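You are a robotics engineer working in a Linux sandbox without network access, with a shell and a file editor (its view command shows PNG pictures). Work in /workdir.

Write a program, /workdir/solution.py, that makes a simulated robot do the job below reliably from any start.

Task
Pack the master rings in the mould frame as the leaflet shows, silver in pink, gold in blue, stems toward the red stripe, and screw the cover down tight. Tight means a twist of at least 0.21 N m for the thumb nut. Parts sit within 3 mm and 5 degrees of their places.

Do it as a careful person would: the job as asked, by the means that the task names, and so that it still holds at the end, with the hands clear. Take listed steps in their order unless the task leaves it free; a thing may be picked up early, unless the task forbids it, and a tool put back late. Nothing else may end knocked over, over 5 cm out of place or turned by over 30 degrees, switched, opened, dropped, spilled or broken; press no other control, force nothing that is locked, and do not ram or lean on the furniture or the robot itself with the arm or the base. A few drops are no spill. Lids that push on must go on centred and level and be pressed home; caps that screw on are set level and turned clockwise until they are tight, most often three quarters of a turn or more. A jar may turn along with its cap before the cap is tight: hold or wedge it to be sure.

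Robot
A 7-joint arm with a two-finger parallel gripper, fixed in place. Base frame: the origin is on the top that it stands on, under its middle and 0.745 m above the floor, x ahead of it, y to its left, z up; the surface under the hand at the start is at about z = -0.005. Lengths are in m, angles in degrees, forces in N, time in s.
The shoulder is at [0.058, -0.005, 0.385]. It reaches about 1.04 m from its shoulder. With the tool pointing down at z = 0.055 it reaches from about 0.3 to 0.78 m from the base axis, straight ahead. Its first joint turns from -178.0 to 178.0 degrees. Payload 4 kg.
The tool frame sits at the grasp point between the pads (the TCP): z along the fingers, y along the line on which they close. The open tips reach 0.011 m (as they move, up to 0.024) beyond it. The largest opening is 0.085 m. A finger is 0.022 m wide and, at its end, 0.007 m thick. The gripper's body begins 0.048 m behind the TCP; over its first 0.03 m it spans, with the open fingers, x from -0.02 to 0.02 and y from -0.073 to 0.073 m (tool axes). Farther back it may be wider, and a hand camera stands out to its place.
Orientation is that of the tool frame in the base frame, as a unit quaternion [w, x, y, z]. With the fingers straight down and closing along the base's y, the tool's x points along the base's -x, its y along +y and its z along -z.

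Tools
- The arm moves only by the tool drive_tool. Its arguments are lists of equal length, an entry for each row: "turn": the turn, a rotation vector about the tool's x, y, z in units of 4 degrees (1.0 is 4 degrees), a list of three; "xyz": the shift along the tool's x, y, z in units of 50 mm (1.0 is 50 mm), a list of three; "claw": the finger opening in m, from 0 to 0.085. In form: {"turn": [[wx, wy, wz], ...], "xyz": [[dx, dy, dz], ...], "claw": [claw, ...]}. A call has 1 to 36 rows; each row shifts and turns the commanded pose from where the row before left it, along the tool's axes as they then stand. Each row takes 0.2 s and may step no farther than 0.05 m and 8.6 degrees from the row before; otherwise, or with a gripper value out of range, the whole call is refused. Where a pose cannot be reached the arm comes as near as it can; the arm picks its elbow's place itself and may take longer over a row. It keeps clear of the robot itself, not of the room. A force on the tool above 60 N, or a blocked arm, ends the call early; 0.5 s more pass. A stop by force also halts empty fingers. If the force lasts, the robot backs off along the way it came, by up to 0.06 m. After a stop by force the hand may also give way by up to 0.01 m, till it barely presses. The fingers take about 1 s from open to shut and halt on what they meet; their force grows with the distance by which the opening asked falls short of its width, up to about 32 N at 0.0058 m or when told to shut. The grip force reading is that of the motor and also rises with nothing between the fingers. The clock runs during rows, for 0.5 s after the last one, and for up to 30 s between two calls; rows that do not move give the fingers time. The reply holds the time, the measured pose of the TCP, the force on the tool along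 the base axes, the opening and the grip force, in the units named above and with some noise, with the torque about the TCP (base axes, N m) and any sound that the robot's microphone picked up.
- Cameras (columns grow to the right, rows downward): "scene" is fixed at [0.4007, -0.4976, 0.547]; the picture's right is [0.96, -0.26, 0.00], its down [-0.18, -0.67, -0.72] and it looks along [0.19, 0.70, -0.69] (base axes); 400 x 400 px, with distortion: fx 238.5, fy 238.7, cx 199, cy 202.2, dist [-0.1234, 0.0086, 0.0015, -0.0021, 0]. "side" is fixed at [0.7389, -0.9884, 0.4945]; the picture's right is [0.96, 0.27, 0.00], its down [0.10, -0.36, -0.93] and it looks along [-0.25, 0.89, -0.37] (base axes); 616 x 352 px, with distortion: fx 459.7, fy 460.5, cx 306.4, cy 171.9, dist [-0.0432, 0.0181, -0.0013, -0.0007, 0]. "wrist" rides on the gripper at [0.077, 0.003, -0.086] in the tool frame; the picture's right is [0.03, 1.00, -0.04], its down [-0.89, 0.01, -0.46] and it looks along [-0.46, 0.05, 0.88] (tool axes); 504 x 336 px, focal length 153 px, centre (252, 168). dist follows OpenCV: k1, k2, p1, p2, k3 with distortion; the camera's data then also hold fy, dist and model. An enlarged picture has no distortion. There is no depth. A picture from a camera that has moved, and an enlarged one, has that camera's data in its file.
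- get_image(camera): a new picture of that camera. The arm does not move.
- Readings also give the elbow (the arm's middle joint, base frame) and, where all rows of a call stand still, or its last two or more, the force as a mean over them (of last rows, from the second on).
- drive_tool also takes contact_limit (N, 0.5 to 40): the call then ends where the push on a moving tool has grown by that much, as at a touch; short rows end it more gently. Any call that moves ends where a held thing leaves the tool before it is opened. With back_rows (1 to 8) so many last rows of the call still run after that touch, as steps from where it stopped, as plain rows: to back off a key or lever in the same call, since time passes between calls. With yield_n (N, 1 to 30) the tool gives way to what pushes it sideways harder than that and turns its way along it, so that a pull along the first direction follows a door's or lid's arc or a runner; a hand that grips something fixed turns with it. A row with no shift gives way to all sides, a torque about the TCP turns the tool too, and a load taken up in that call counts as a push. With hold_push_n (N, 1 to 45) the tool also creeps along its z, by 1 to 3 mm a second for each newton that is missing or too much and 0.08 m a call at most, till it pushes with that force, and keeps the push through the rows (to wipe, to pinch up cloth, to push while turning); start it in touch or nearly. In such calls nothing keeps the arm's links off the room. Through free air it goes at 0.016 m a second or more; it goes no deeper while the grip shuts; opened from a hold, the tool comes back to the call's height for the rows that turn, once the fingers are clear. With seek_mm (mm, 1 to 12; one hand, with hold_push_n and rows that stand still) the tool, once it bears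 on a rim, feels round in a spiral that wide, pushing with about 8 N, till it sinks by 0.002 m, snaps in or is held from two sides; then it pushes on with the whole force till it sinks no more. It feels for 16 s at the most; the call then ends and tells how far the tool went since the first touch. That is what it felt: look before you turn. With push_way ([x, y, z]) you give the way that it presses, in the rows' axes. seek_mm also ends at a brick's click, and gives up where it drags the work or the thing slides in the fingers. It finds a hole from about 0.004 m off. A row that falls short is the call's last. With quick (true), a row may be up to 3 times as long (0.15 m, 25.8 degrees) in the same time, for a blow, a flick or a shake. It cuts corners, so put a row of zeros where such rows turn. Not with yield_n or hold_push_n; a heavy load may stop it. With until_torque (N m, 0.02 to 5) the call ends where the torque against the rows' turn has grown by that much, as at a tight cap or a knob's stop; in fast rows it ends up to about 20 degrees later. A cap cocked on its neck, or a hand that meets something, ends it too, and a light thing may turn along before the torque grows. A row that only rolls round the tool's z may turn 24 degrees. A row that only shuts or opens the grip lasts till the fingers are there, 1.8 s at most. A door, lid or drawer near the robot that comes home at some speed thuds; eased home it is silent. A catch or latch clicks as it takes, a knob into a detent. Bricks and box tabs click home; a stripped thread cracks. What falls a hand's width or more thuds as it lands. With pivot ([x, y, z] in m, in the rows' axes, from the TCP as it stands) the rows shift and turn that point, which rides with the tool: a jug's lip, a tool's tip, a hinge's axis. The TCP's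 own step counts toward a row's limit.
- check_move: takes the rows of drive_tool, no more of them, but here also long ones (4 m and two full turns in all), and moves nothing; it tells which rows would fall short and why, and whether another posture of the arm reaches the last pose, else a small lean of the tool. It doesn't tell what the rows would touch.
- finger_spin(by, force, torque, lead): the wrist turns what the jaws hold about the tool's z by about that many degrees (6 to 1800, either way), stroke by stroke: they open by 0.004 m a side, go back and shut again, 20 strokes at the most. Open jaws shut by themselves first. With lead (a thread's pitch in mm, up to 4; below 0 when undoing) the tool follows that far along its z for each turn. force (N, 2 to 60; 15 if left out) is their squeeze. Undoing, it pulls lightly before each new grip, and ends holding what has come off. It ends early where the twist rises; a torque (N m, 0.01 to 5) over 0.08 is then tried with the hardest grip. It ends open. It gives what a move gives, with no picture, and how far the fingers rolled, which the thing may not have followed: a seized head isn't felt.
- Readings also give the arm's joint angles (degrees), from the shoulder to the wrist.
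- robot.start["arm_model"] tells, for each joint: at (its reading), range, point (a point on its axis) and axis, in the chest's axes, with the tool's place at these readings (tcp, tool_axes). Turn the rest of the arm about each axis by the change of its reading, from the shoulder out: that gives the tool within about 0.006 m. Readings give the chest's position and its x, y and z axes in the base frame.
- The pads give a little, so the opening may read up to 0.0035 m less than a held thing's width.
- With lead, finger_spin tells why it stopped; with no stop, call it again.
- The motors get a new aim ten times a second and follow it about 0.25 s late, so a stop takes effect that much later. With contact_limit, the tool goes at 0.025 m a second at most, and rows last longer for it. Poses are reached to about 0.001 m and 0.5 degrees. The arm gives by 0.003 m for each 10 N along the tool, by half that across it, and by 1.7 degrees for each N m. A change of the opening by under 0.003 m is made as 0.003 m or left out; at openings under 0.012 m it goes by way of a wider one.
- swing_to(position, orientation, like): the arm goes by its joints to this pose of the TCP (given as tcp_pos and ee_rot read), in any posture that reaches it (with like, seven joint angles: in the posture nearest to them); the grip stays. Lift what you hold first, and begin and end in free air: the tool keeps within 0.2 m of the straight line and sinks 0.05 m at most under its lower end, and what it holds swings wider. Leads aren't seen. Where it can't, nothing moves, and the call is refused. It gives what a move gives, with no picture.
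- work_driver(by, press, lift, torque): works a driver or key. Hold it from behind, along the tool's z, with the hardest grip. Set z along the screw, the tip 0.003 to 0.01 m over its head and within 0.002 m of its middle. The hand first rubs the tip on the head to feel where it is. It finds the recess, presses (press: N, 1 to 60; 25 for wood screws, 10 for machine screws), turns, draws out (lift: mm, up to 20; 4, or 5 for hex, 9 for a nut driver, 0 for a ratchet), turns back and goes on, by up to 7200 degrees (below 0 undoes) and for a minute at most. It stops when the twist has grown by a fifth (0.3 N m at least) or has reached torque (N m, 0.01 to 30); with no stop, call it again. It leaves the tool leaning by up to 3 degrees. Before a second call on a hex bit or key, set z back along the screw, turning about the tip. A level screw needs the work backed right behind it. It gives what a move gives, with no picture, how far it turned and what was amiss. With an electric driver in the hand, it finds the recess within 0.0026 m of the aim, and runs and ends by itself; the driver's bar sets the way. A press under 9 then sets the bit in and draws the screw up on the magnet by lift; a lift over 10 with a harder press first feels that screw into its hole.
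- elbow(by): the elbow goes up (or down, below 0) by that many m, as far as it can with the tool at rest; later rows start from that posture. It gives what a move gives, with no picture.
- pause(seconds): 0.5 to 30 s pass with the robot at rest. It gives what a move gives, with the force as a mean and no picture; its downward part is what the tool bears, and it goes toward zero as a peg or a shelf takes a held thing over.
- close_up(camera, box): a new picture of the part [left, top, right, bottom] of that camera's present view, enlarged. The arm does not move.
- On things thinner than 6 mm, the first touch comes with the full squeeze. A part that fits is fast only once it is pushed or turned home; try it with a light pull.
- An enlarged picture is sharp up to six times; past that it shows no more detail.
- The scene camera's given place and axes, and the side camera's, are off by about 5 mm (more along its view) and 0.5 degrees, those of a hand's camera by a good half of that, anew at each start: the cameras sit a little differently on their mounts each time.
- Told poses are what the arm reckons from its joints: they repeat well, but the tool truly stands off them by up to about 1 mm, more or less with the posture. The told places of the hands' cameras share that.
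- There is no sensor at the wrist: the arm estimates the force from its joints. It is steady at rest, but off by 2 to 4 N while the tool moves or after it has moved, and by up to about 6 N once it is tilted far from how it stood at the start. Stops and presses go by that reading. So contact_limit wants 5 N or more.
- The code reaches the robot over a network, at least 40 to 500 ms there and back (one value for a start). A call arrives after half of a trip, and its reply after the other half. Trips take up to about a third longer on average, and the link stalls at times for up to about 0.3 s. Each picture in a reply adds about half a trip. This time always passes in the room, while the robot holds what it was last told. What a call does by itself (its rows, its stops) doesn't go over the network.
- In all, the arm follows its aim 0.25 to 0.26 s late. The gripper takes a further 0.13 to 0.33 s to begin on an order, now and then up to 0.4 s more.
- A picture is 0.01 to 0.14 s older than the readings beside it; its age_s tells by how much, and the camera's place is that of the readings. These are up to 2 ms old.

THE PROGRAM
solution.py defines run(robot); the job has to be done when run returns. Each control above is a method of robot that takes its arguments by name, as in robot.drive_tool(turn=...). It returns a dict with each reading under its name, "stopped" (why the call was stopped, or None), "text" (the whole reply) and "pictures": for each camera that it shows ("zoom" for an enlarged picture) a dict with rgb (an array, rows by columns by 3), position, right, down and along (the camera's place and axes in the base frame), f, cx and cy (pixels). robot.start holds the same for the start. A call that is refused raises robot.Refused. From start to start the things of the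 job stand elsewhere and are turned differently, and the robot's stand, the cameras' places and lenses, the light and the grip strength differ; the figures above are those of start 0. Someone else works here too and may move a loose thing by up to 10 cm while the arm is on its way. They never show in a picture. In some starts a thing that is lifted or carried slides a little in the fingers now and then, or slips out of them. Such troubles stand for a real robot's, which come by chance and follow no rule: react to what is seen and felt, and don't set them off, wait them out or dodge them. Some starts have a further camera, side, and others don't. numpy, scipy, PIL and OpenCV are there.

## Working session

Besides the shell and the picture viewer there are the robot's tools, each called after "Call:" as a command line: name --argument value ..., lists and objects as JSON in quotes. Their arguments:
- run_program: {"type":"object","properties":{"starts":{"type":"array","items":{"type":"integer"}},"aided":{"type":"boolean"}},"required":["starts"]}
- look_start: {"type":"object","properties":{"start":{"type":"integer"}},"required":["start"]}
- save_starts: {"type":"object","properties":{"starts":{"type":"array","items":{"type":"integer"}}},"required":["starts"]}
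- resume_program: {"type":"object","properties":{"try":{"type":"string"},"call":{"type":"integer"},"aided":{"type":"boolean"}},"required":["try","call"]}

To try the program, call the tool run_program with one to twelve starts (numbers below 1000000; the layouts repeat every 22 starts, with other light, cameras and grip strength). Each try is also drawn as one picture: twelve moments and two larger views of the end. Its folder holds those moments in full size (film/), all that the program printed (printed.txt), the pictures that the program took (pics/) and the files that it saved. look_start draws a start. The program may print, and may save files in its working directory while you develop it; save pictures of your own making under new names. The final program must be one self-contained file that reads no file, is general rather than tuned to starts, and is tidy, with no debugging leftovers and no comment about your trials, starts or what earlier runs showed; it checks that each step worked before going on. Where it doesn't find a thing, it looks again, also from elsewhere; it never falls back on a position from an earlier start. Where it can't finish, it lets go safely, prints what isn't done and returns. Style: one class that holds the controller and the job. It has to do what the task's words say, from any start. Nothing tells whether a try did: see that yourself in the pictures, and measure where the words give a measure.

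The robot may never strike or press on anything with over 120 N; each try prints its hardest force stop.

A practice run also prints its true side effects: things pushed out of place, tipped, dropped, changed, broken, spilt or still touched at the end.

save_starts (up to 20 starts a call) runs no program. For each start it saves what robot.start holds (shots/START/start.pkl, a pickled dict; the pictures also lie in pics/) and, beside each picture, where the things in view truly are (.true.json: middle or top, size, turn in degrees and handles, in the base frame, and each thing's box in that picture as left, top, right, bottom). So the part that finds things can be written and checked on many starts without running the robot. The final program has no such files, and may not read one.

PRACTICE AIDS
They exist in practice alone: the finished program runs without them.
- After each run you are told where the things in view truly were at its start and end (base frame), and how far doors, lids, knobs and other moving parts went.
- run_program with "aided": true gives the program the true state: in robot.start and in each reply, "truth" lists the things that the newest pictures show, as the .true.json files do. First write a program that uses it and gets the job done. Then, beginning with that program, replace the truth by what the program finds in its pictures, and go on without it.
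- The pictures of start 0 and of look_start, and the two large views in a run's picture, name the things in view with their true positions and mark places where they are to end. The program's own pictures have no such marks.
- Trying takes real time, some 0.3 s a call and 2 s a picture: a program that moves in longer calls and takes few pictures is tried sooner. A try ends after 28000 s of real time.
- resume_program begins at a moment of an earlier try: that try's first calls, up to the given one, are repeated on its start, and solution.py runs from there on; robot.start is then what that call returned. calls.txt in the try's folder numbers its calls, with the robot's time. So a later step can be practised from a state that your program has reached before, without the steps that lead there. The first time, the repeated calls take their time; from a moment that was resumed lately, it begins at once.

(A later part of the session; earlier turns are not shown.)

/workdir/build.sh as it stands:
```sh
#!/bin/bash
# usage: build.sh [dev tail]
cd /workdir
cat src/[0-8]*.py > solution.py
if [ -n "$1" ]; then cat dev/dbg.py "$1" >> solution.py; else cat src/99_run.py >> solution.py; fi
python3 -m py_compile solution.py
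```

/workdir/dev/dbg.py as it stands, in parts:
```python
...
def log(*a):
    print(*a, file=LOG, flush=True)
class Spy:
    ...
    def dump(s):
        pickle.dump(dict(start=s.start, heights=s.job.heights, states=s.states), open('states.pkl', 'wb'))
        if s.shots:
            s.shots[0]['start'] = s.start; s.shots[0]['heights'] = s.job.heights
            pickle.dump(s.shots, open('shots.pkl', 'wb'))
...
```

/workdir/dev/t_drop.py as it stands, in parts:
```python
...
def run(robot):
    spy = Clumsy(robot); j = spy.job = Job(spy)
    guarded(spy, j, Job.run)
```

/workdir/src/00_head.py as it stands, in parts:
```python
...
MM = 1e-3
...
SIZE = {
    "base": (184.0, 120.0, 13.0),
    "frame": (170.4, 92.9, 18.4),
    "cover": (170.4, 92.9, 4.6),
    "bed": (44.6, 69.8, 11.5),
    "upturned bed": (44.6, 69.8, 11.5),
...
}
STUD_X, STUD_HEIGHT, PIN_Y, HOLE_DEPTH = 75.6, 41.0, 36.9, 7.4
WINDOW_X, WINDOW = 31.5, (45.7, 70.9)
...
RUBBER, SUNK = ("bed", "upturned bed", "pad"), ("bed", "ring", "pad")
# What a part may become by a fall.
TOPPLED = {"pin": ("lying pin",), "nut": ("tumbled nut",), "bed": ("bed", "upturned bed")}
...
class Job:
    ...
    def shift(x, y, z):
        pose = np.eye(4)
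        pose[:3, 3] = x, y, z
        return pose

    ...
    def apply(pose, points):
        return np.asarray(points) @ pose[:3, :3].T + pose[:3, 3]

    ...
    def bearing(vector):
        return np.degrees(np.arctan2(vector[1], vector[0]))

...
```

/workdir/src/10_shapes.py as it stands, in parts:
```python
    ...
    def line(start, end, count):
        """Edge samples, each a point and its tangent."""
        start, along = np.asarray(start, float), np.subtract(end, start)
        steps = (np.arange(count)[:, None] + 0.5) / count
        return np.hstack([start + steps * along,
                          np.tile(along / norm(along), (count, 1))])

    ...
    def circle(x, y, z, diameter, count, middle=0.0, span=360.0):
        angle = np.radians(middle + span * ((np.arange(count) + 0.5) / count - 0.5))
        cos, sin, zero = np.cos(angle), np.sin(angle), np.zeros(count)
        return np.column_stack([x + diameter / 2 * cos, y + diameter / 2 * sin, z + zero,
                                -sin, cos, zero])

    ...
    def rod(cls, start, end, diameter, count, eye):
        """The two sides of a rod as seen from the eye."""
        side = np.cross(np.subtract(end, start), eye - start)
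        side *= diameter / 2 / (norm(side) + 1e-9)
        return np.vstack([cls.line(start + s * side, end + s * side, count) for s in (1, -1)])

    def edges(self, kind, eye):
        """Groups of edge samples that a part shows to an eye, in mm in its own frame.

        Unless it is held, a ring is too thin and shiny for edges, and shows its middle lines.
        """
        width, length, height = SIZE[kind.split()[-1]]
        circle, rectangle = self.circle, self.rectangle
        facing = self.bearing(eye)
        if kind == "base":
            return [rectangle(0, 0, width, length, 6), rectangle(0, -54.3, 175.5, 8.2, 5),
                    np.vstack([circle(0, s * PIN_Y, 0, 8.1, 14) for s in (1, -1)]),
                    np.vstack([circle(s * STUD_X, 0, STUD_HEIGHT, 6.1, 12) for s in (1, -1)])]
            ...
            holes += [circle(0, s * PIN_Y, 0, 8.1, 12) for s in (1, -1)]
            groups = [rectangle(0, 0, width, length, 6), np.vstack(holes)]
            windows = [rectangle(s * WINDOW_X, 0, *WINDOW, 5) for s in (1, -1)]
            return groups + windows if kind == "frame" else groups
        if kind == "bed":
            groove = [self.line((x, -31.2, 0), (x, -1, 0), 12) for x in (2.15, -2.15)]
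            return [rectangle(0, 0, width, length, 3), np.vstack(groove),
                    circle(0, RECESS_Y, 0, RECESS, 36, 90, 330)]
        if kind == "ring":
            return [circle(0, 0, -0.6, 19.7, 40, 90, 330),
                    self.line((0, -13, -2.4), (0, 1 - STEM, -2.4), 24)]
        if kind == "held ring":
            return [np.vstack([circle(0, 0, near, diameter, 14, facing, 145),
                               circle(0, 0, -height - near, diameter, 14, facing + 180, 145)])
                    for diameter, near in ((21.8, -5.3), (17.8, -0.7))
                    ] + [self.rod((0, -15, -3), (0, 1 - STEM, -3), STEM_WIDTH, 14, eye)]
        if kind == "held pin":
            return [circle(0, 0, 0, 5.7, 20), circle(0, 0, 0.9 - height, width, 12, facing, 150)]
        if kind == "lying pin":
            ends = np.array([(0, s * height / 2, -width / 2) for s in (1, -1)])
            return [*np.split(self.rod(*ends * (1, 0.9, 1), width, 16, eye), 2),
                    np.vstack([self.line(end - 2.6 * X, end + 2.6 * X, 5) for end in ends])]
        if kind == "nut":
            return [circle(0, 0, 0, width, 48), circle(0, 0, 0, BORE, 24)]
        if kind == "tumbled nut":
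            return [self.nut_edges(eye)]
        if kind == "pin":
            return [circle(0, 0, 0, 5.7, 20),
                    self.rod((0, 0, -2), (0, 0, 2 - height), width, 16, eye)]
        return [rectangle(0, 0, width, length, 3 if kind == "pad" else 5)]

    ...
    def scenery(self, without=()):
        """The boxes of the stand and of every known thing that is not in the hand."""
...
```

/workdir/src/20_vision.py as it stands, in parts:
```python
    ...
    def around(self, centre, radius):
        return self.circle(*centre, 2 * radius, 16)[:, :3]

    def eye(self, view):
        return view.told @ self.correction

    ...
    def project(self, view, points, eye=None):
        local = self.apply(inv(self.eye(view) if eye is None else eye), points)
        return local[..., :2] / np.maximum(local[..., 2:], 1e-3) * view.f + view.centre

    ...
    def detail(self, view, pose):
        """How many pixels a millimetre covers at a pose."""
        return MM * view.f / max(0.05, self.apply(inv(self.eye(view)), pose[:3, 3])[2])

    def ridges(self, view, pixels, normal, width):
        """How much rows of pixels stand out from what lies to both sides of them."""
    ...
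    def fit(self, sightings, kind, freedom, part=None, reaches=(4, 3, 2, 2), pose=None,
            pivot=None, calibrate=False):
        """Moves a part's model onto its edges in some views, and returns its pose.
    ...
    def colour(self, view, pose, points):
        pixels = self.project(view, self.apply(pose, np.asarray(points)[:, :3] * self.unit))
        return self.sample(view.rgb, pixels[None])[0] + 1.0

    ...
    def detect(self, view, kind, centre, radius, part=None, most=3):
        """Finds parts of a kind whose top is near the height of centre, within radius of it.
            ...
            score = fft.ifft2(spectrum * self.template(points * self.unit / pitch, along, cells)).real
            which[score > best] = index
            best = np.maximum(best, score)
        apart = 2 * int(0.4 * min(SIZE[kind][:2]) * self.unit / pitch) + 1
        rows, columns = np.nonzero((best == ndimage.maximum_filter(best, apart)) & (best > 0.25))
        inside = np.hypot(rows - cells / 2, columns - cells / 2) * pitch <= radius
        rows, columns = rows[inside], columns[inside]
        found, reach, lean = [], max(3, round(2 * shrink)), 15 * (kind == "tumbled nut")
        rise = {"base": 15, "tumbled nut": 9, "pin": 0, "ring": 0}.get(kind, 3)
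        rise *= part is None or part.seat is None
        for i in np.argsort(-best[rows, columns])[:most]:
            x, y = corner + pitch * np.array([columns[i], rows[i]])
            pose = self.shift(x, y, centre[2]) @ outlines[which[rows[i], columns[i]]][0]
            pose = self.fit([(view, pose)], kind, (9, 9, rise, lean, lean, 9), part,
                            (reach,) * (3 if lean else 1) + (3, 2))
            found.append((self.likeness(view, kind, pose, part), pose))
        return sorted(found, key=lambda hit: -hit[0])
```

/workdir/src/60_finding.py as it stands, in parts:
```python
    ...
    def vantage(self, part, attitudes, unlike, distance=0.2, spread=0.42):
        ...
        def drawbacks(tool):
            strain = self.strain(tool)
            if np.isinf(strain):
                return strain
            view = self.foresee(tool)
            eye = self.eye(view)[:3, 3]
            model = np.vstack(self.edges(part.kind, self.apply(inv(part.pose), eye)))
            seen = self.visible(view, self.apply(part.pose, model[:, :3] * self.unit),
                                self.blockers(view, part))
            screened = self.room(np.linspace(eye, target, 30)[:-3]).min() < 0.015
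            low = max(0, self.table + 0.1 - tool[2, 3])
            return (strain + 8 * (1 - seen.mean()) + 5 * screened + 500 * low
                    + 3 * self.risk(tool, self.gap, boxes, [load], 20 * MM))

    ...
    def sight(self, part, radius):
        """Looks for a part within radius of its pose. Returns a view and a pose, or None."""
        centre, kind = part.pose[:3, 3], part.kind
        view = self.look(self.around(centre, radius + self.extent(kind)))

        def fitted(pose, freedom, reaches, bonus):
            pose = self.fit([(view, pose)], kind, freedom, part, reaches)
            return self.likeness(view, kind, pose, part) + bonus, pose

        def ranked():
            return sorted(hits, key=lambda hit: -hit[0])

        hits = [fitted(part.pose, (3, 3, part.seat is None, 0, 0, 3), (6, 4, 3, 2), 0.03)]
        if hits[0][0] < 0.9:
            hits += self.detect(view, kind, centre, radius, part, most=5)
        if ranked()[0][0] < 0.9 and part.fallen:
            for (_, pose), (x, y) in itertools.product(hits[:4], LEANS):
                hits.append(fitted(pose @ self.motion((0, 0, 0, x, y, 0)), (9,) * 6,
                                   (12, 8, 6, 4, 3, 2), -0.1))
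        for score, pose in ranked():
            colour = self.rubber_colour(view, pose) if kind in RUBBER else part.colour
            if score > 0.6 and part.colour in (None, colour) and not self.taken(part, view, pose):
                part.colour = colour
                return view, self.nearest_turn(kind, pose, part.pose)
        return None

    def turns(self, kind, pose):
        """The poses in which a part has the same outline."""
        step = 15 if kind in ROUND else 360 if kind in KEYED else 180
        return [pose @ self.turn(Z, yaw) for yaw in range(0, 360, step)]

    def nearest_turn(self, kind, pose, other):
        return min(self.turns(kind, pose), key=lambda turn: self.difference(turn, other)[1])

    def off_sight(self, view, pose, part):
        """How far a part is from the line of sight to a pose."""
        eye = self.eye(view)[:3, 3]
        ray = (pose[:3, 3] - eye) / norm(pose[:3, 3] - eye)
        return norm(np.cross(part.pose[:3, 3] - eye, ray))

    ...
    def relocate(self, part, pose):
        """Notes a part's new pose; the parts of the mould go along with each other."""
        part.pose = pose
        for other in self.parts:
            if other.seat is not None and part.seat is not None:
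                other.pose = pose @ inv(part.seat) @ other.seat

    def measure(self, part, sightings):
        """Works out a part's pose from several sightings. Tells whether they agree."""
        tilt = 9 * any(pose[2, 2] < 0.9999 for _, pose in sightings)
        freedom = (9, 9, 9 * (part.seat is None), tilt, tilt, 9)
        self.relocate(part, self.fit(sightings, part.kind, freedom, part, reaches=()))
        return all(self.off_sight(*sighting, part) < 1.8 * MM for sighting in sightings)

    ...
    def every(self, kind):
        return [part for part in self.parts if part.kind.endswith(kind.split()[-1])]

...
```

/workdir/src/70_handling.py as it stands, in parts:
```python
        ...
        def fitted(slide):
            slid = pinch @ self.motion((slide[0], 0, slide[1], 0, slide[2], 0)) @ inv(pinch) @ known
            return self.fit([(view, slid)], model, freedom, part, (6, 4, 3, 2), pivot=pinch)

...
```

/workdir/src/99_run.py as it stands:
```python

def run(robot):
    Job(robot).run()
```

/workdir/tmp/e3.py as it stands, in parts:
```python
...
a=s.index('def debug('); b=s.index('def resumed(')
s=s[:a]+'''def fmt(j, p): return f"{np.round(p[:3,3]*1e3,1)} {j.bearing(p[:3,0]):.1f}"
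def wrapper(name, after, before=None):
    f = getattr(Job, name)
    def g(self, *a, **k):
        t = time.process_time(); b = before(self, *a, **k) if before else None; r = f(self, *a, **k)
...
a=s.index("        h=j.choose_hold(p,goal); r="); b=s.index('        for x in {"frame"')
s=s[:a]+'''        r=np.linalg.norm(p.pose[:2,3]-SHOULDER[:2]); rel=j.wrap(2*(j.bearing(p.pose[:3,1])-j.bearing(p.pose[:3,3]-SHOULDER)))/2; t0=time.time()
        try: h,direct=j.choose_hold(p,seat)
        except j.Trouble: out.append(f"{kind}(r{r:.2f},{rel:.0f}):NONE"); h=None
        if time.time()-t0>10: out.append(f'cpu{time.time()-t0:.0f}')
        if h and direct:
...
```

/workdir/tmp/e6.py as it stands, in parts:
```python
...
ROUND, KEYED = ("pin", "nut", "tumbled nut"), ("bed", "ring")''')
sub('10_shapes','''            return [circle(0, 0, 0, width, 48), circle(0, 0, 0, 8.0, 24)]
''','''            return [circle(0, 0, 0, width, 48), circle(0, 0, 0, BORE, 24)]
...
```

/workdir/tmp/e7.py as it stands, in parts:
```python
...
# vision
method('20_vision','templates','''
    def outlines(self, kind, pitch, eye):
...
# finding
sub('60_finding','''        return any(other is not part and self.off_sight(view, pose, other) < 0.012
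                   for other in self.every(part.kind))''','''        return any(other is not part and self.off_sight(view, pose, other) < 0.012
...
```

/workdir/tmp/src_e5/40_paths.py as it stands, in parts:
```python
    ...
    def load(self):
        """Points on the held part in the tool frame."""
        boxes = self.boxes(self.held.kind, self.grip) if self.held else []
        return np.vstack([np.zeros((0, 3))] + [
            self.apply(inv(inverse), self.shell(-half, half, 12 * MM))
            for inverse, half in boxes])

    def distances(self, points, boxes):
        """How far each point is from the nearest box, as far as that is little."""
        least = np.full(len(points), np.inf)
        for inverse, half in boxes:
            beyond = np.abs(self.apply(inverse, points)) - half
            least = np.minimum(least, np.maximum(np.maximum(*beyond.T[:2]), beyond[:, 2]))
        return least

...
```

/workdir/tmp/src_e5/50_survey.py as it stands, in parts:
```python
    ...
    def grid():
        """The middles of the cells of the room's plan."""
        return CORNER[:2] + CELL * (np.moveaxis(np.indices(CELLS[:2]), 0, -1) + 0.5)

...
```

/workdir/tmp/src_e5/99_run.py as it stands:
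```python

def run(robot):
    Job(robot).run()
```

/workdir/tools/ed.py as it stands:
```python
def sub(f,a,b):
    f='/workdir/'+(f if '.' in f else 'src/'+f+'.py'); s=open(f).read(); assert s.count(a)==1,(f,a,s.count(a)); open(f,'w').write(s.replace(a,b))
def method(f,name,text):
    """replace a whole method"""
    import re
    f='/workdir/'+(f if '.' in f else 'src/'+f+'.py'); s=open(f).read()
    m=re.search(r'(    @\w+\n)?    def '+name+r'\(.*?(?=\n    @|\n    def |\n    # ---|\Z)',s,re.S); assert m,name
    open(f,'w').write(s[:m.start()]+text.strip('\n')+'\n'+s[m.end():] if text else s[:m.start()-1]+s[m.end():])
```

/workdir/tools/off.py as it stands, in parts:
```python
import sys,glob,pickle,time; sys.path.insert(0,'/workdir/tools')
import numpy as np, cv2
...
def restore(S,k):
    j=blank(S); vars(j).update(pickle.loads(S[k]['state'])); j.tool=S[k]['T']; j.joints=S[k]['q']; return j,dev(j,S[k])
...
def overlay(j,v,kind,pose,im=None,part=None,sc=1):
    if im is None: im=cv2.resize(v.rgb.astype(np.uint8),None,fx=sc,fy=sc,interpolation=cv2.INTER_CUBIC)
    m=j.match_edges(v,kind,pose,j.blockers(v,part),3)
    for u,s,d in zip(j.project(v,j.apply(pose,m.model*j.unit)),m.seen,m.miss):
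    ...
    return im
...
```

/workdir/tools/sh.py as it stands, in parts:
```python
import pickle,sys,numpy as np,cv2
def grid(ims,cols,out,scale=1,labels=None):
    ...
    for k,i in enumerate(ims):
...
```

View /workdir/tmp/a.png

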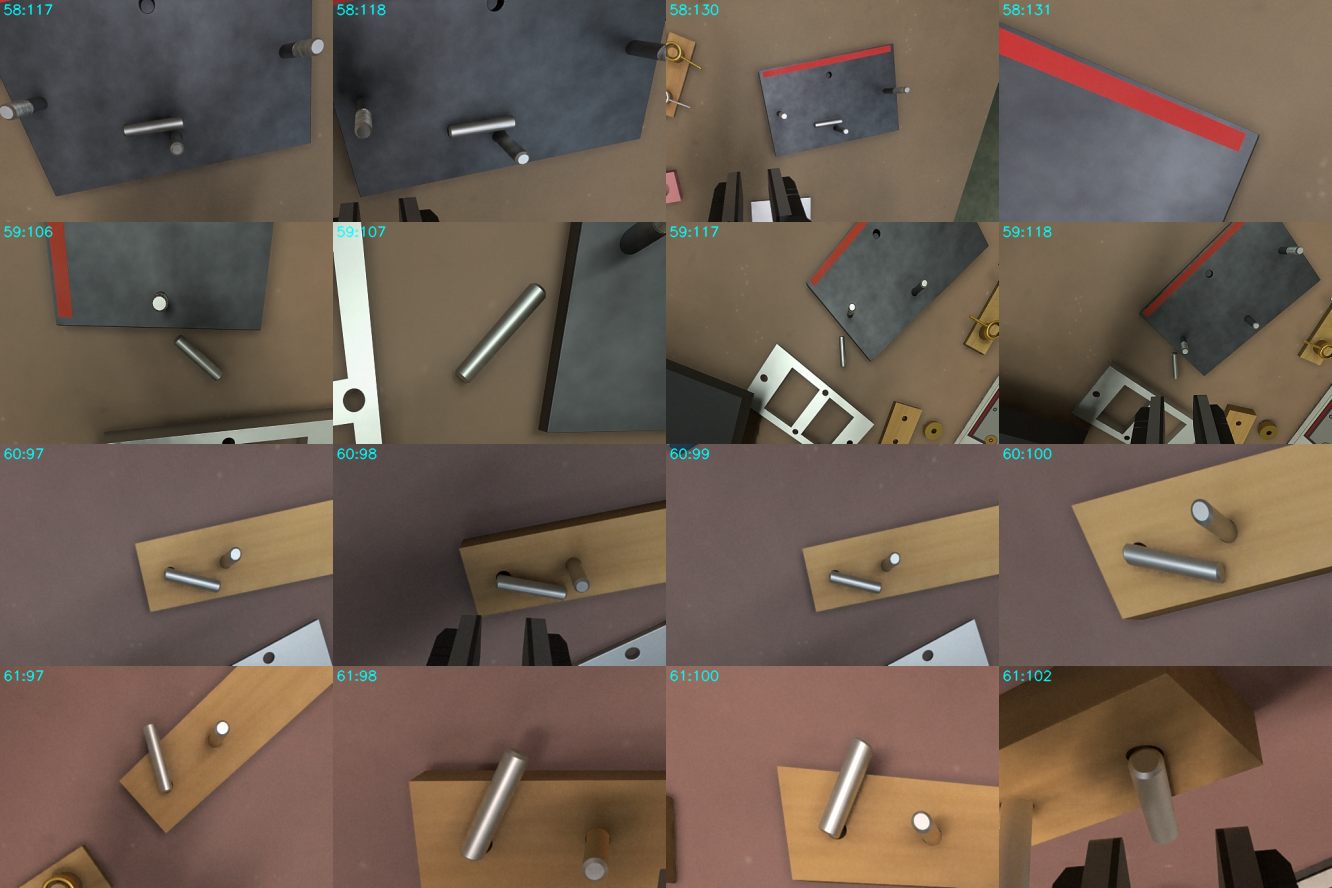

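```bash
cd /workdir && cat > tmp/e9.py <<'E'
import sys; sys.path.insert(0,'/workdir/tools')
from ed import *
sub('10_shapes','''            return [*np.split(self.rod(*ends * (1, 0.9, 1), width, 16, eye), 2),
                    np.vstack([self.line(end - 2.6 * X, end + 2.6 * X, 5) for end in ends])]
''','''            arcs = [circle(0, z, y, PIN_END, 9, self.bearing(eye[::2]) + 180 * (eye[1] / y > 1), 130)
                    for _, y, z in ends]
            return [self.rod(*ends * (1, 0.9, 1), width, 14, eye), np.vstack(arcs)[:, (0, 2, 1, 3, 5, 4)]]
''')
s=open('/workdir/src/10_shapes.py').read().replace('0, 5.7, 20','0, PIN_END, 20'); open('/workdir/src/10_shapes.py','w').write(s)
sub('00_head','STUD_X, STUD_HEIGHT, PIN_Y, HOLE_DEPTH = 75.6, 41.0, 36.9, 7.4','STUD_X, STUD_HEIGHT = 75.6, 41.0\nPIN_Y, PIN_END, HOLE_DEPTH = 36.9, 5.7, 7.4')
E
python3 tmp/e9.py; cat > tools/lp_collect.py <<'E'
import sys; sys.path.insert(0,'/workdir/tools')
from off import *
out=[]
for s in (56,58,59,60,61):
    S=pickle.load(open(f'/workdir/runs/034_start{s}/shots.pkl','rb')); keep=[]
    for k,x in enumerate(S):
        t=[t for t in x['truth'] if t['name']=='guide pin' and 80<t['tilt']<100]
        if t and 'sight' in x['who']:
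            j,v=restore(S,k); c=np.array(t[0]['centre']); px=j.project(v,j.around(c,.022))
            if (px>0).all() and (px<v.size).all(): keep.append((k,t[0]))
    keep=keep[::max(1,len(keep)//22)]
    out.append((s,[dict(S[k],k=k,t=t,start=S[0]['start']) for k,t in keep])); print(s,len(keep))
pickle.dump(out,open('/workdir/tmp/lp.pkl','wb'))
E
python3 tools/lp_collect.py; cat > tools/lp.py <<'E'
import sys; sys.path.insert(0,'/workdir/tools')
from off import *
ims=[];lab=[];R=[]
for s,S in pickle.load(open('/workdir/tmp/lp.pkl','rb')):
    row=[]
    for i,x in enumerate(S):
        j,v=restore(S,i); t=x['t']; c=np.array(t['centre']); part=[p for p in j.every('pin') if p.fallen]
        if not part: continue
        part=part[0]; part.kind='lying pin'
        H=j.detect(v,'lying pin',c+Z*.0037+(.01,.01,0),.06,part,5)
        good=[h for h in H if norm(h[1][:2,3]-c[:2])<.012]; bad=[h for h in H if norm(h[1][:2,3]-c[:2])>=.012]
        e=(good[0][1][:3,3]-c)@good[0][1][:3,:3]*1e3 if good else np.full(3,np.nan)
        g=good[0][0] if good else 0; b=bad[0][0] if bad else 0; R.append((g,b,*e[:2]))
        row.append(f"{g:.2f}/{b:.1f}({e[0]:.0f},{e[1]:.0f})".replace('0.','.'))
        if g<.6 or b>g or norm(e[:2])>2:
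            im=overlay(j,v,'lying pin',H[0][1],None,part,1) if H else v.rgb
            u=j.project(v,c); r=max(40,int(30*j.detail(v,j.shift(*c)))); im=cv2.getRectSubPix(im,(2*r,2*r),tuple(map(float,u))); ims.append(cv2.resize(im,(200,200))); lab.append(f"{s}:{x['k']} {g:.2f}")
    print(s,' '.join(row))
R=np.array(R); print('found',np.mean(R[:,0]>.6),'false',np.mean(R[:,1]>.6),'err',np.nanpercentile(abs(R[R[:,0]>.6,2:]),(50,90),axis=0))
if ims: grid(ims[::max(1,-(-len(ims)//18))],6,'/workdir/tmp/a.png',1,lab[::max(1,-(-len(ims)//18))])
E
python3 tools/lp.py
```

```text
56 0
58 28
59 34
60 20
61 30
56 
58 .69/.2(1,2) .54/.2(5,2) .55/.4(4,0) .52/.4(2,1) .46/.6(4,2) .56/.3(7,2) .52/.3(-6,1) .53/.6(-3,-0) .49/.2(4,-0) .76/.4(0,-0) .00/.2(nan,nan) .67/.3(4,1) .00/.2(nan,nan) .88/.2(0,-1) .49/.2(5,2) .00/.1(nan,nan) .44/.4(5,1) .88/.3(0,2) .66/.3(4,-1) .75/.3(-1,1) .77/.3(-1,-1) .60/.2(1,0) .83/.4(0,1) .46/.2(5,1) .87/.2(0,1) .37/.2(5,1) .80/.5(4,1) .61/.2(-2,1)
59 .44/.5(3,1) .45/.2(3,0) .58/.6(2,1) .00/.4(nan,nan) .70/.1(2,0) .00/.3(nan,nan) .00/.2(nan,nan) .40/.5(-3,0) .00/.2(nan,nan) .00/.3(nan,nan) .00/.2(nan,nan) .44/.2(5,1) .00/.3(nan,nan) .58/.1(2,-0) .62/.3(2,-0) .73/.1(4,-3) .52/.4(5,0) .56/.2(-1,-0) .00/.2(nan,nan) .56/.2(4,0) .00/.2(nan,nan) .00/.2(nan,nan) .65/.2(-2,0) .52/.2(1,0) .40/.2(-5,1) .56/.3(4,2) .71/.2(3,0) .60/.3(4,-0) .57/.2(4,0) .00/.3(nan,nan) .00/.3(nan,nan) .00/.2(nan,nan) .48/.2(2,0) .48/.2(3,0)
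60 .57/.6(-4,1) .55/.3(3,1) .61/.7(-3,1) .54/.3(1,-2) .64/.8(1,1) .58/.5(1,1) .60/.5(5,2) .64/.5(1,-2) .64/.5(1,0) .63/.6(4,1) .65/.3(1,0) .50/.5(-4,3) .50/.3(4,1) .49/.5(-5,0) .57/.3(1,1) .65/.2(1,0) .58/.6(5,2) .64/.2(4,-1) .41/.2(-6,0) .40/.5(-6,5)
61 .70/.4(2,1) .65/.5(1,3) .56/.5(2,1) .65/.5(-1,0) .70/.5(-2,1) .96/.5(1,8) .72/.5(1,-0) 1.00/.4(2,1) .74/.6(2,0) .53/.5(-2,1) .72/.7(2,-0) .00/.2(nan,nan) 1.00/.3(1,2) .85/.5(0,0) .71/.2(2,2) .60/.6(1,-0) .55/.2(3,1) .36/.6(4,-2) .46/.5(2,1) .89/.4(1,3) .69/.5(3,1) .43/.5(-2,1) .00/.6(nan,nan) .64/.5(2,0) .66/.5(5,3) .49/.2(-1,-0) .43/.5(2,0) .53/.4(2,-2) .34/.5(3,0) .69/.2(-1,0)
found 0.375 false 0.03571428571428571 err [[1.479 0.686]
 [3.875 2.488]]
```

View /workdir/tmp/a.png

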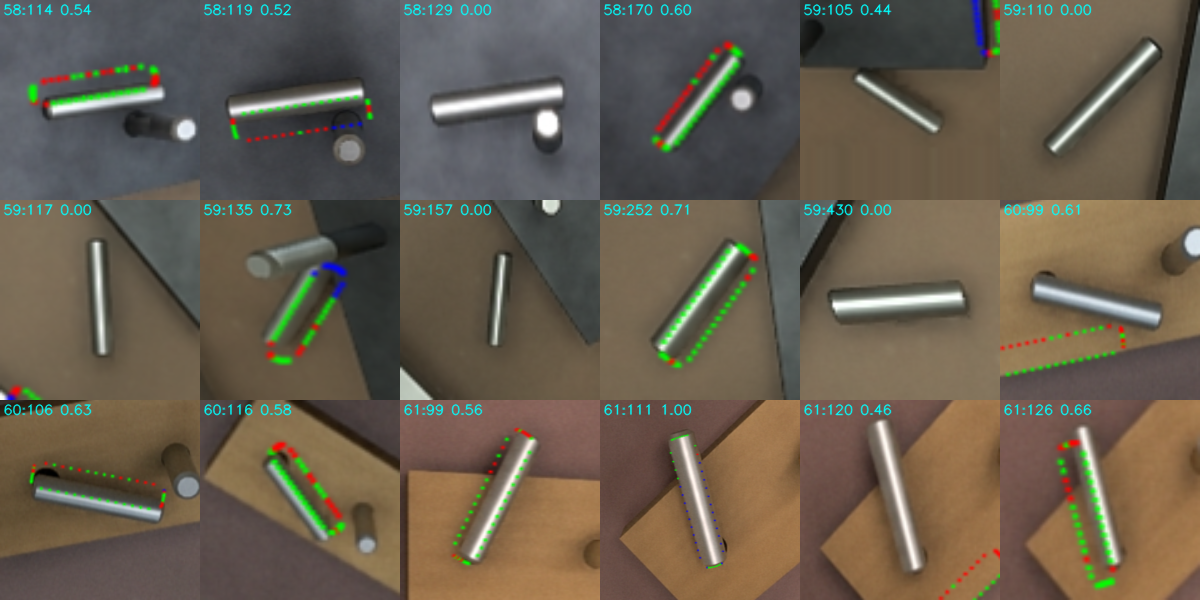

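```bash
cd /workdir && cat > tmp/e10.py <<'E'
import sys,re; sys.path.insert(0,'/workdir/tools')
from ed import *
s=open('/workdir/src/10_shapes.py').read()
a=s.index('            ends = np.array([(0, s * height'); b=s.index('        if kind == "nut":')
s=s[:a]+'            return [self.line((0, 2 - height / 2, -2), (0, height / 2 - 2, -2), 28)]\n'+s[b:]
open('/workdir/src/10_shapes.py','w').write(s)
sub('10_shapes','Unless it is held, a ring is too thin and shiny for edges, and shows its middle lines.','A ring or pin that lies somewhere is too shiny for edges, and shows its middle lines.')
sub('00_head','''# What a part may become''','''# Half the width of the bright line along a shiny part.
GLEAM = {"ring": 1.1, "lying pin": 1.7}
# What a part may become''')
sub('20_vision','''        if kind == "ring":
            slope = self.ridges(view, across[:, 1:-1], normal, 1.8 * self.detail(view, pose))''','''        if kind in GLEAM:
            slope = self.ridges(view, across[:, 1:-1], normal, 1.64 * GLEAM[kind] * self.detail(view, pose))''')
sub('20_vision','''        if kind == "ring":
            points, along = np.r_[points + 1.1j * along, points - 1.1j * along], np.tile(along, 2)
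''','''        if kind == "lying pin":
            beyond = points[abs(points) < 4] + [[24j], [-24j]]
            points, along = np.append(points, beyond), np.append(along, np.ones(beyond.size))
        if kind in GLEAM:
            aside = GLEAM[kind] * (1j * along if kind == "ring" else 1)
            points, along = np.r_[points + aside, points - aside], np.tile(along, 2)
''')
sub('20_vision','''        if kind == "tumbled nut":
            score = score ** 2
''','''        if kind == "lying pin":
            middle, *sides = (self.colour(view, pose, self.line((x, -28, -2), (x, 28, -2), 28)).min(axis=1)
                              for x in (0, -3, 3))
            gleam = np.log(middle / np.maximum(*sides))
            beyond = max(0, gleam[:3].min(), gleam[-3:].min())
            score *= np.clip((np.percentile(gleam[6:-6], 15) - beyond) / 0.35, 0, 1)
        if kind == "tumbled nut":
            score = score ** 2
''')
sub('20_vision','"pin": 0, "ring": 0}.get(kind, 3)','"pin": 0, "lying pin": 0, "ring": 0}.get(kind, 3)')
E
python3 tmp/e10.py; python3 tools/lp.py
```

```text
56 
58 1.00/.0(-1,2) 1.00/.0(-1,-2) 1.00/.0(-1,-0) 1.00/.0(0,1) 1.00/.0(-0,1) 1.00/.0(-0,-1) 1.00/.0(-0,1) 1.00/.0(-1,-2) 1.00/.0(-1,0) 1.00/.0(-1,-1) .96/.0(-0,-1) 1.00/.0(-1,0) 1.00/.0(-0,1) 1.00/.0(-1,-2) .96/.0(-1,3) 1.00/.0(-1,0) 1.00/.0(-1,-0) 1.00/.0(-1,1) 1.00/.0(-1,1) 1.00/.0(-2,1) 1.00/.0(-2,0) 1.00/.0(-1,1) 1.00/.0(-1,3) .96/.0(-0,2) 1.00/.0(-1,2) .96/.0(-0,2) .96/.0(-1,2) 1.00/.0(-1,1)
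59 1.00/.0(-1,1) 1.00/.0(-0,0) 1.00/.0(0,0) 1.00/.0(-0,-1) 1.00/.0(-0,1) 1.00/.0(0,-0) 1.00/.0(-1,-1) 1.00/.0(-0,0) 1.00/.0(-0,-0) .96/.0(-1,-2) 1.00/.0(-0,0) 1.00/.0(-0,-1) 1.00/.0(-0,-1) 1.00/.0(0,-1) 1.00/.0(-1,0) 1.00/.0(-1,3) 1.00/.0(-0,1) .96/.0(-0,1) 1.00/.0(-0,-1) .96/.0(-1,-1) 1.00/.0(-1,-1) 1.00/.0(-0,-1) 1.00/.0(-0,-1) 1.00/.0(-1,-0) 1.00/.0(-0,1) 1.00/.0(-0,1) 1.00/.0(-0,0) 1.00/.0(-0,-1) 1.00/.0(-1,1) 1.00/.0(-0,1) .96/.0(-0,-2) 1.00/.0(-1,0) 1.00/.0(-0,0) 1.00/.0(-1,1)
60 1.00/.0(-1,1) 1.00/.0(-1,1) 1.00/.0(-1,-1) 1.00/.0(-1,-1) .96/.0(-1,2) 1.00/.1(-1,1) 1.00/.0(-1,0) .96/.0(-1,-2) 1.00/.0(-1,1) 1.00/.0(-0,1) 1.00/.0(-1,0) .96/.0(-1,2) 1.00/.0(-1,0) 1.00/.0(-1,0) .96/.0(-1,2) 1.00/.1(-1,0) 1.00/.0(-0,1) 1.00/.0(-1,0) .96/.0(-1,2) .96/.0(-1,2)
61 1.00/.0(0,-1) 1.00/.0(0,1) 1.00/.0(-0,-0) 1.00/.0(0,-1) 1.00/.0(-0,-0) .00/.0(-2,1) 1.00/.0(-0,0) 1.00/.0(0,1) 1.00/.0(0,1) 1.00/.0(0,-1) 1.00/.0(-0,1) 1.00/.0(-0,-0) 1.00/.0(0,-0) 1.00/.0(-0,1) 1.00/.0(0,0) 1.00/.0(-0,-1) 1.00/.0(0,0) 1.00/.0(0,-1) 1.00/.0(0,0) 1.00/.0(0,-0) 1.00/.0(-0,0) 1.00/.0(0,-1) 1.00/.0(0,1) 1.00/.0(-0,-1) 1.00/.0(0,0) 1.00/.0(1,1) 1.00/.0(0,1) 1.00/.0(0,-1) 1.00/.0(0,1) 1.00/.0(1,1)
found 0.9910714285714286 false 0.0 err [[0.454 0.897]
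 [1.169 2.165]]
```

View /workdir/tmp/a.png

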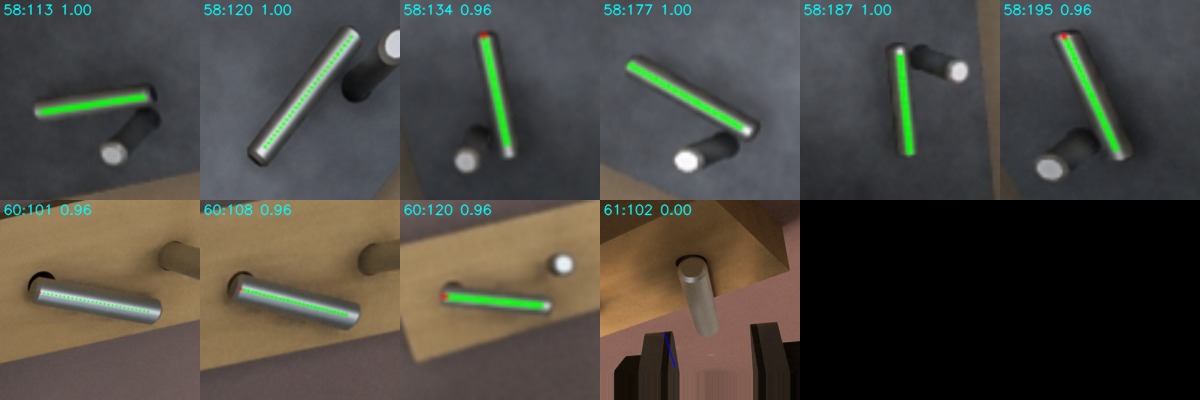

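```bash
cd /workdir && cat > tmp/e11.py <<'E'
import sys,re; sys.path.insert(0,'/workdir/tools')
from ed import *
sub('60_finding','self.apply(inv(part.pose), eye)))','self.apply(inv(part.pose), eye) / self.unit))')
sub('60_finding','''        hits = [fitted(part.pose, (3, 3, part.seat is None, 0, 0, 3), (6, 4, 3, 2), 0.03)]
        if hits[0][0] < 0.9:
''','''        if kind == "lying pin":
            hits = self.detect(view, kind, centre, radius, part, most=5)
            return next(((view, self.nearest_turn(kind, self.landed(view, pose, part), part.pose))
                         for score, pose in hits if score > 0.6), None)
        hits = [fitted(part.pose, (3, 3, part.seat is None, 0, 0, 3), (6, 4, 3, 2), 0.03)]
        if hits[0][0] < 0.9:
''')
sub('60_finding','''    def turns(self, kind, pose):''','''    def landed(self, view, pose, part):
        """Moves a part along its line of sight to where it rests on something."""
        eye, height = self.eye(view)[:3, 3], SIZE[part.kind][2] * self.unit
        levels = self.table + height + np.linspace(0.03, 0, 61)
        tops = eye + np.outer((levels - eye[2]) / (pose[2, 3] - eye[2]), pose[:3, 3] - eye)
        borne = self.distances(tops - height * Z, self.scenery([part])) < 0
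        return self.shift(*next(iter(tops[borne]), tops[-1]) - pose[:3, 3]) @ pose

    def turns(self, kind, pose):''')
sub('60_finding','''        tilt = 9 * any(pose[2, 2] < 0.9999 for _, pose in sightings)
        freedom = (9, 9, 9 * (part.seat is None), tilt, tilt, 9)
        self.relocate(part, self.fit(sightings, part.kind, freedom, part, reaches=()))
        return all(self.off_sight(*sighting, part) < 1.8 * MM for sighting in sightings)''','''        tilt = 9 * any(pose[2, 2] < 0.9999 for _, pose in sightings)
        rise, tolerance = (0, 5.0) if part.kind == "lying pin" else (9 * (part.seat is None), 1.8)
        self.relocate(part, self.fit(sightings, part.kind, (9, 9, rise, tilt, tilt, 9), part, reaches=()))
        return all(self.off_sight(*sighting, part) < tolerance * MM for sighting in sightings)''')
E
python3 tmp/e11.py; sed 's/    guarded(spy, j, Job.run)/    spy.CHANCE = dict(pin=1.5); j.steps = j.steps[:2]\n    guarded(spy, j, Job.run)/' dev/t_drop.py > dev/t_pins.py; ./build.sh dev/t_pins.py
```

```text
(no output)
```

Call:
run_program --starts '[58,59,60,61,62,63]' --aided true

```text
start 58: the program ran to its end; ended at 1096 s after 777 calls; force stops 0; side effects: none; picture: runs/035_start58/film.png
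truly, at the start (base frame, m): mould clamp base middle [0.475, 0.064, 0.025], turned 106.0 degrees; double mould frame middle [0.775, 0.066, 0.006], turned -7.0 degrees; cover plate middle [0.225, 0.112, 0.01], turned -173.0 degrees; guide pin middle [0.65, 0.286, 0.021], turned 164.0 degrees; rubber bed middle [0.324, 0.319, 0.003], turned -167.0 degrees; master ring middle [0.46, 0.287, 0.021], turned -16.0 degrees; rubber pad middle [0.155, 0.276, 0.012], turned 11.0 degrees; guide pin middle [0.69, 0.279, 0.021], turned -148.0 degrees; rubber bed middle [0.16, 0.371, 0.003], turned 102.0 degrees; master ring middle [0.515, 0.272, 0.021], turned -26.0 degrees; rubber pad middle [0.866, 0.187, 0.012], turned 18.0 degrees; thumb nut middle [0.669, 0.169, 0.004], turned 139.0 degrees; thumb nut middle [0.61, 0.256, 0.004], turned 156.0 degrees; ring rest middle [0.492, 0.292, 0.009], turned -16.0 degrees; leaflet middle [0.494, 0.476, 0.124], turned -3.0 degrees; pin block middle [0.715, 0.275, 0.005], turned -9.0 degrees
truly, at the end (base frame, m): mould clamp base middle [0.475, 0.064, 0.025], turned 106.0 degrees; double mould frame middle [0.775, 0.066, 0.006], turned -7.0 degrees; cover plate middle [0.225, 0.112, 0.01], turned -173.0 degrees; guide pin middle [0.438, 0.053, 0.023], turned 53.0 degrees; rubber bed middle [0.324, 0.319, 0.003], turned -167.0 degrees; master ring middle [0.46, 0.287, 0.021], turned -16.0 degrees; rubber pad middle [0.155, 0.276, 0.012], turned 11.0 degrees; guide pin middle [0.513, 0.074, 0.023], turned 105.0 degrees; rubber bed middle [0.16, 0.371, 0.003], turned 102.0 degrees; master ring middle [0.515, 0.272, 0.021], turned -26.0 degrees; rubber pad middle [0.866, 0.187, 0.012], turned 18.0 degrees; thumb nut middle [0.669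, 0.169, 0.004], turned 139.0 degrees; thumb nut middle [0.61, 0.256, 0.004], turned 156.0 degrees; ring rest middle [0.492, 0.292, 0.009], turned -16.0 degrees; pin block middle [0.715, 0.275, 0.005], turned -9.0 degrees; leaflet middle [0.494, 0.476, 0.124], turned -3.0 degrees
The mould is packed, and both nuts are tight.
real 978 cpu 214 MB 519

start 59: the program ran to its end; ended at 810 s after 493 calls; force stops 0; side effects: none; picture: runs/035_start59/film.png
truly, at the start (base frame, m): mould clamp base middle [0.221, 0.414, 0.02], turned -113.0 degrees; double mould frame middle [0.186, 0.204, 0.002], turned -16.0 degrees; cover plate middle [0.134, 0.663, 0.006], turned -77.0 degrees; guide pin middle [0.323, 0.25, 0.016], turned 162.0 degrees; rubber bed middle [0.257, 0.604, -0.001], turned -74.0 degrees; master ring middle [0.357, 0.461, 0.017], turned -91.0 degrees; rubber pad middle [0.242, 0.778, 0.008], turned -70.0 degrees; guide pin middle [0.328, 0.211, 0.016], turned 55.0 degrees; rubber bed middle [0.541, 0.694, -0.001], turned -112.0 degrees; master ring middle [0.357, 0.402, 0.017], turned -90.0 degrees; rubber pad middle [0.323, 0.049, 0.008], turned -91.0 degrees; thumb nut middle [0.302, 0.093, 0.0], turned 152.0 degrees; thumb nut middle [0.378, 0.25, 0.0], turned -71.0 degrees; mould carton middle [0.566, 0.066, 0.026], turned -58.0 degrees; pin block middle [0.331, 0.186, 0.001], turned -83.0 degrees; wooden block middle [0.323, 0.049, -0.001], turned -91.0 degrees
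truly, at the end (base frame, m): mould clamp base middle [0.221, 0.414, 0.02], turned -113.0 degrees; double mould frame middle [0.186, 0.204, 0.002], turned -16.0 degrees; cover plate middle [0.134, 0.663, 0.006], turned -77.0 degrees; guide pin middle [0.255, 0.399, 0.018], turned -133.0 degrees; rubber bed middle [0.257, 0.604, -0.001], turned -74.0 degrees; master ring middle [0.357, 0.461, 0.017], turned -91.0 degrees; rubber pad middle [0.242, 0.778, 0.008], turned -70.0 degrees; guide pin middle [0.186, 0.429, 0.018], turned -27.0 degrees; rubber bed middle [0.541, 0.694, -0.001], turned -112.0 degrees; master ring middle [0.357, 0.402, 0.017], turned -90.0 degrees; rubber pad middle [0.323, 0.049, 0.008], turned -91.0 degrees; thumb nut middle [0.302, 0.093, 0.0], turned 152.0 degrees; thumb nut middle [0.378, 0.25, 0.0], turned -71.0 degrees; ring rest middle [0.371, 0.432, 0.005], turned -90.0 degrees; pin block middle [0.331, 0.186, 0.001], turned -83.0 degrees; wooden block middle [0.323, 0.049, -0.001], turned -91.0 degrees
The mould is packed, and both nuts are tight.
real 711 cpu 137 MB 520

start 60: the program ran to its end; ended at 1106 s after 834 calls; force stops 0; side effects: none; picture: runs/035_start60/film.png
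truly, at the start (base frame, m): mould clamp base middle [0.365, -0.134, 0.019], turned 119.0 degrees; double mould frame middle [0.208, 0.09, 0.0], turned -40.0 degrees; cover plate middle [0.512, -0.416, 0.004], turned 53.0 degrees; guide pin middle [0.582, -0.253, 0.015], turned -82.0 degrees; rubber bed middle [0.365, 0.343, -0.003], turned -131.0 degrees; master ring middle [0.506, -0.038, 0.014], turned 7.0 degrees; rubber pad middle [0.384, 0.22, 0.006], turned -43.0 degrees; guide pin middle [0.605, -0.285, 0.015], turned 118.0 degrees; rubber bed middle [0.649, -0.133, -0.003], turned 47.0 degrees; master ring middle [0.572, -0.029, 0.014], turned 15.0 degrees; rubber pad middle [0.825, -0.228, 0.006], turned -59.0 degrees; thumb nut middle [0.822, -0.35, -0.002], turned 95.0 degrees; thumb nut middle [0.67, -0.161, 0.01], turned -114.0 degrees; wooden block middle [0.384, 0.22, -0.003], turned -43.0 degrees; leaflet middle [0.656, 0.14, 0.119], turned -43.0 degrees; ring rest middle [0.536, -0.019, 0.003], turned 7.0 degrees
truly, at the end (base frame, m): mould clamp base middle [0.365, -0.134, 0.019], turned 119.0 degrees; double mould frame middle [0.208, 0.09, 0.0], turned -40.0 degrees; cover plate middle [0.512, -0.416, 0.004], turned 53.0 degrees; guide pin middle [0.351, -0.029, 0.011], turned -91.0 degrees; rubber bed middle [0.365, 0.343, -0.003], turned -131.0 degrees; master ring middle [0.506, -0.038, 0.014], turned 7.0 degrees; rubber pad middle [0.384, 0.22, 0.006], turned -43.0 degrees; guide pin middle [0.604, -0.286, 0.015], turned 119.0 degrees; rubber bed middle [0.649, -0.133, -0.003], turned 47.0 degrees; master ring middle [0.572, -0.029, 0.014], turned 15.0 degrees; rubber pad middle [0.825, -0.228, 0.006], turned -59.0 degrees; thumb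 nut middle [0.822, -0.35, -0.002], turned 95.0 degrees; thumb nut middle [0.67, -0.161, 0.01], turned -114.0 degrees; mould carton middle [0.921, -0.105, 0.026], turned -91.0 degrees; leaflet middle [0.656, 0.14, 0.119], turned -43.0 degrees; wooden block middle [0.825, -0.228, -0.003], turned -59.0 degrees
Not done: the pin slipped out of the fingers; not in place: pin, pin.
real 960 cpu 192 MB 524

start 61: the program ran to its end; ended at 856 s after 527 calls; force stops 0; side effects: none; picture: runs/035_start61/film.png
truly, at the start (base frame, m): mould clamp base middle [0.497, 0.109, 0.021], turned -176.0 degrees; double mould frame middle [0.322, 0.311, 0.003], turned 24.0 degrees; cover plate middle [0.779, 0.083, 0.007], turned -125.0 degrees; guide pin middle [0.628, 0.329, 0.017], turned 39.0 degrees; rubber bed middle [0.142, 0.496, 0.0], turned -43.0 degrees; master ring middle [0.48, 0.386, 0.018], turned -36.0 degrees; rubber pad middle [0.145, 0.34, 0.008], turned -37.0 degrees; guide pin middle [0.665, 0.314, 0.017], turned 101.0 degrees; rubber bed middle [-0.014, 0.49, 0.0], turned -24.0 degrees; master ring middle [0.531, 0.352, 0.018], turned -32.0 degrees; rubber pad middle [0.886, 0.301, 0.008], turned 12.0 degrees; thumb nut middle [0.755, 0.419, 0.001], turned 53.0 degrees; thumb nut middle [0.65, 0.108, 0.001], turned -101.0 degrees; ring rest middle [0.513, 0.38, 0.006], turned -32.0 degrees; pin block middle [0.688, 0.304, 0.002], turned -23.0 degrees; leaflet middle [0.516, 0.551, 0.122], turned -1.0 degrees
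truly, at the end (base frame, m): mould clamp base middle [0.497, 0.109, 0.021], turned -176.0 degrees; double mould frame middle [0.322, 0.311, 0.003], turned 24.0 degrees; cover plate middle [0.779, 0.083, 0.007], turned -125.0 degrees; guide pin middle [0.499, 0.071, 0.019], turned 111.0 degrees; rubber bed middle [0.142, 0.496, 0.0], turned -43.0 degrees; master ring middle [0.48, 0.386, 0.018], turned -36.0 degrees; rubber pad middle [0.145, 0.34, 0.008], turned -37.0 degrees; guide pin middle [0.494, 0.147, 0.019], turned -28.0 degrees; rubber bed middle [-0.014, 0.49, 0.0], turned -24.0 degrees; master ring middle [0.531, 0.352, 0.018], turned -32.0 degrees; rubber pad middle [0.886, 0.301, 0.008], turned 12.0 degrees; thumb nut middle [0.755, 0.419, 0.001], turned 53.0 degrees; thumb nut middle [0.65, 0.108, 0.001], turned -101.0 degrees; ring rest middle [0.513, 0.38, 0.006], turned -32.0 degrees; wooden block middle [0.145, 0.34, -0.001], turned -37.0 degrees; pin block middle [0.687, 0.304, 0.002], turned -23.0 degrees
The mould is packed, and both nuts are tight.
real 760 cpu 147 MB 519

start 62: the program ran to its end; ended at 948 s after 637 calls; force stops 0; side effects: none; picture: runs/035_start62/film.png
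truly, at the start (base frame, m): mould clamp base middle [0.338, -0.202, 0.021], turned -15.0 degrees; double mould frame middle [0.24, 0.014, 0.004], turned -63.0 degrees; cover plate middle [0.393, -0.43, 0.007], turned -74.0 degrees; guide pin middle [0.612, -0.134, 0.017], turned 62.0 degrees; rubber bed middle [0.439, 0.002, 0.0], turned -39.0 degrees; master ring middle [0.668, -0.258, 0.018], turned 118.0 degrees; rubber pad middle [0.381, 0.149, 0.011], turned -19.0 degrees; guide pin middle [0.575, -0.124, 0.017], turned -113.0 degrees; rubber bed middle [0.312, 0.244, 0.0], turned -103.0 degrees; master ring middle [0.693, -0.315, 0.018], turned 114.0 degrees; rubber pad middle [0.595, -0.356, 0.011], turned -75.0 degrees; thumb nut middle [0.681, -0.478, 0.002], turned -23.0 degrees; thumb nut middle [0.725, -0.239, 0.002], turned -55.0 degrees; wooden block middle [0.595, -0.356, 0.001], turned -75.0 degrees; pin block middle [0.552, -0.118, 0.002], turned 165.0 degrees; ring rest middle [0.667, -0.292, 0.007], turned 114.0 degrees
truly, at the end (base frame, m): mould clamp base middle [0.315, -0.2, 0.021], turned -12.0 degrees; double mould frame middle [0.24, 0.014, 0.004], turned -63.0 degrees; cover plate middle [0.393, -0.43, 0.007], turned -74.0 degrees; guide pin middle [0.322, -0.165, 0.019], turned -151.0 degrees; rubber bed middle [0.439, 0.002, 0.0], turned -39.0 degrees; master ring middle [0.668, -0.258, 0.018], turned 118.0 degrees; rubber pad middle [0.381, 0.149, 0.011], turned -19.0 degrees; guide pin middle [0.307, -0.235, 0.019], turned 78.0 degrees; rubber bed middle [0.312, 0.244, 0.0], turned -103.0 degrees; master ring middle [0.693, -0.315, 0.018], turned 114.0 degrees; rubber pad middle [0.595, -0.356, 0.011], turned -75.0 degrees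; thumb nut middle [0.681, -0.478, 0.002], turned -23.0 degrees; thumb nut middle [0.725, -0.239, 0.002], turned -55.0 degrees; pin block middle [0.552, -0.118, 0.002], turned 165.0 degrees; wooden block middle [0.381, 0.149, 0.001], turned -19.0 degrees; leaflet middle [0.666, 0.027, 0.127], turned -50.0 degrees
The mould is packed, and both nuts are tight.
real 834 cpu 150 MB 519

start 63: the program ran to its end; ended at 1038 s after 758 calls; force stops 0; side effects: none; picture: runs/035_start63/film.png
truly, at the start (base frame, m): mould clamp base middle [0.46, 0.192, 0.022], turned -137.0 degrees; double mould frame middle [0.231, 0.175, 0.004], turned 27.0 degrees; cover plate middle [0.696, 0.257, 0.008], turned 19.0 degrees; guide pin middle [0.551, 0.466, 0.019], turned -169.0 degrees; rubber bed middle [0.108, 0.62, 0.001], turned -118.0 degrees; master ring middle [0.374, 0.42, 0.018], turned -8.0 degrees; rubber pad middle [0.11, 0.444, 0.011], turned -27.0 degrees; guide pin middle [0.59, 0.461, 0.019], turned 144.0 degrees; rubber bed middle [0.269, 0.319, 0.001], turned -19.0 degrees; master ring middle [0.435, 0.411, 0.018], turned -5.0 degrees; rubber pad middle [0.832, 0.449, 0.011], turned -17.0 degrees; thumb nut middle [0.503, 0.394, 0.002], turned 39.0 degrees; thumb nut middle [0.746, 0.486, 0.002], turned -77.0 degrees; ring rest middle [0.406, 0.43, 0.007], turned -8.0 degrees; wooden block middle [0.11, 0.444, 0.001], turned -27.0 degrees; leaflet middle [0.416, 0.614, 0.134], turned 4.0 degrees
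truly, at the end (base frame, m): mould clamp base middle [0.46, 0.192, 0.022], turned -137.0 degrees; double mould frame middle [0.231, 0.175, 0.004], turned 27.0 degrees; cover plate middle [0.696, 0.257, 0.008], turned 19.0 degrees; guide pin middle [0.486, 0.164, 0.02], turned 45.0 degrees; rubber bed middle [0.108, 0.62, 0.001], turned -118.0 degrees; master ring middle [0.374, 0.42, 0.018], turned -8.0 degrees; rubber pad middle [0.11, 0.444, 0.011], turned -27.0 degrees; guide pin middle [0.435, 0.219, 0.02], turned -89.0 degrees; rubber bed middle [0.269, 0.319, 0.001], turned -19.0 degrees; master ring middle [0.435, 0.411, 0.018], turned -5.0 degrees; rubber pad middle [0.832, 0.449, 0.011], turned -17.0 degrees; thumb nut middle [0.503, 0.394, 0.002], turned 39.0 degrees; thumb nut middle [0.746, 0.486, 0.002], turned -77.0 degrees; ring rest middle [0.406, 0.43, 0.007], turned -8.0 degrees; pin block middle [0.614, 0.458, 0.003], turned -7.0 degrees; leaflet middle [0.416, 0.614, 0.134], turned 4.0 degrees
The mould is packed, and both nuts are tight.
real 923 cpu 186 MB 519
```

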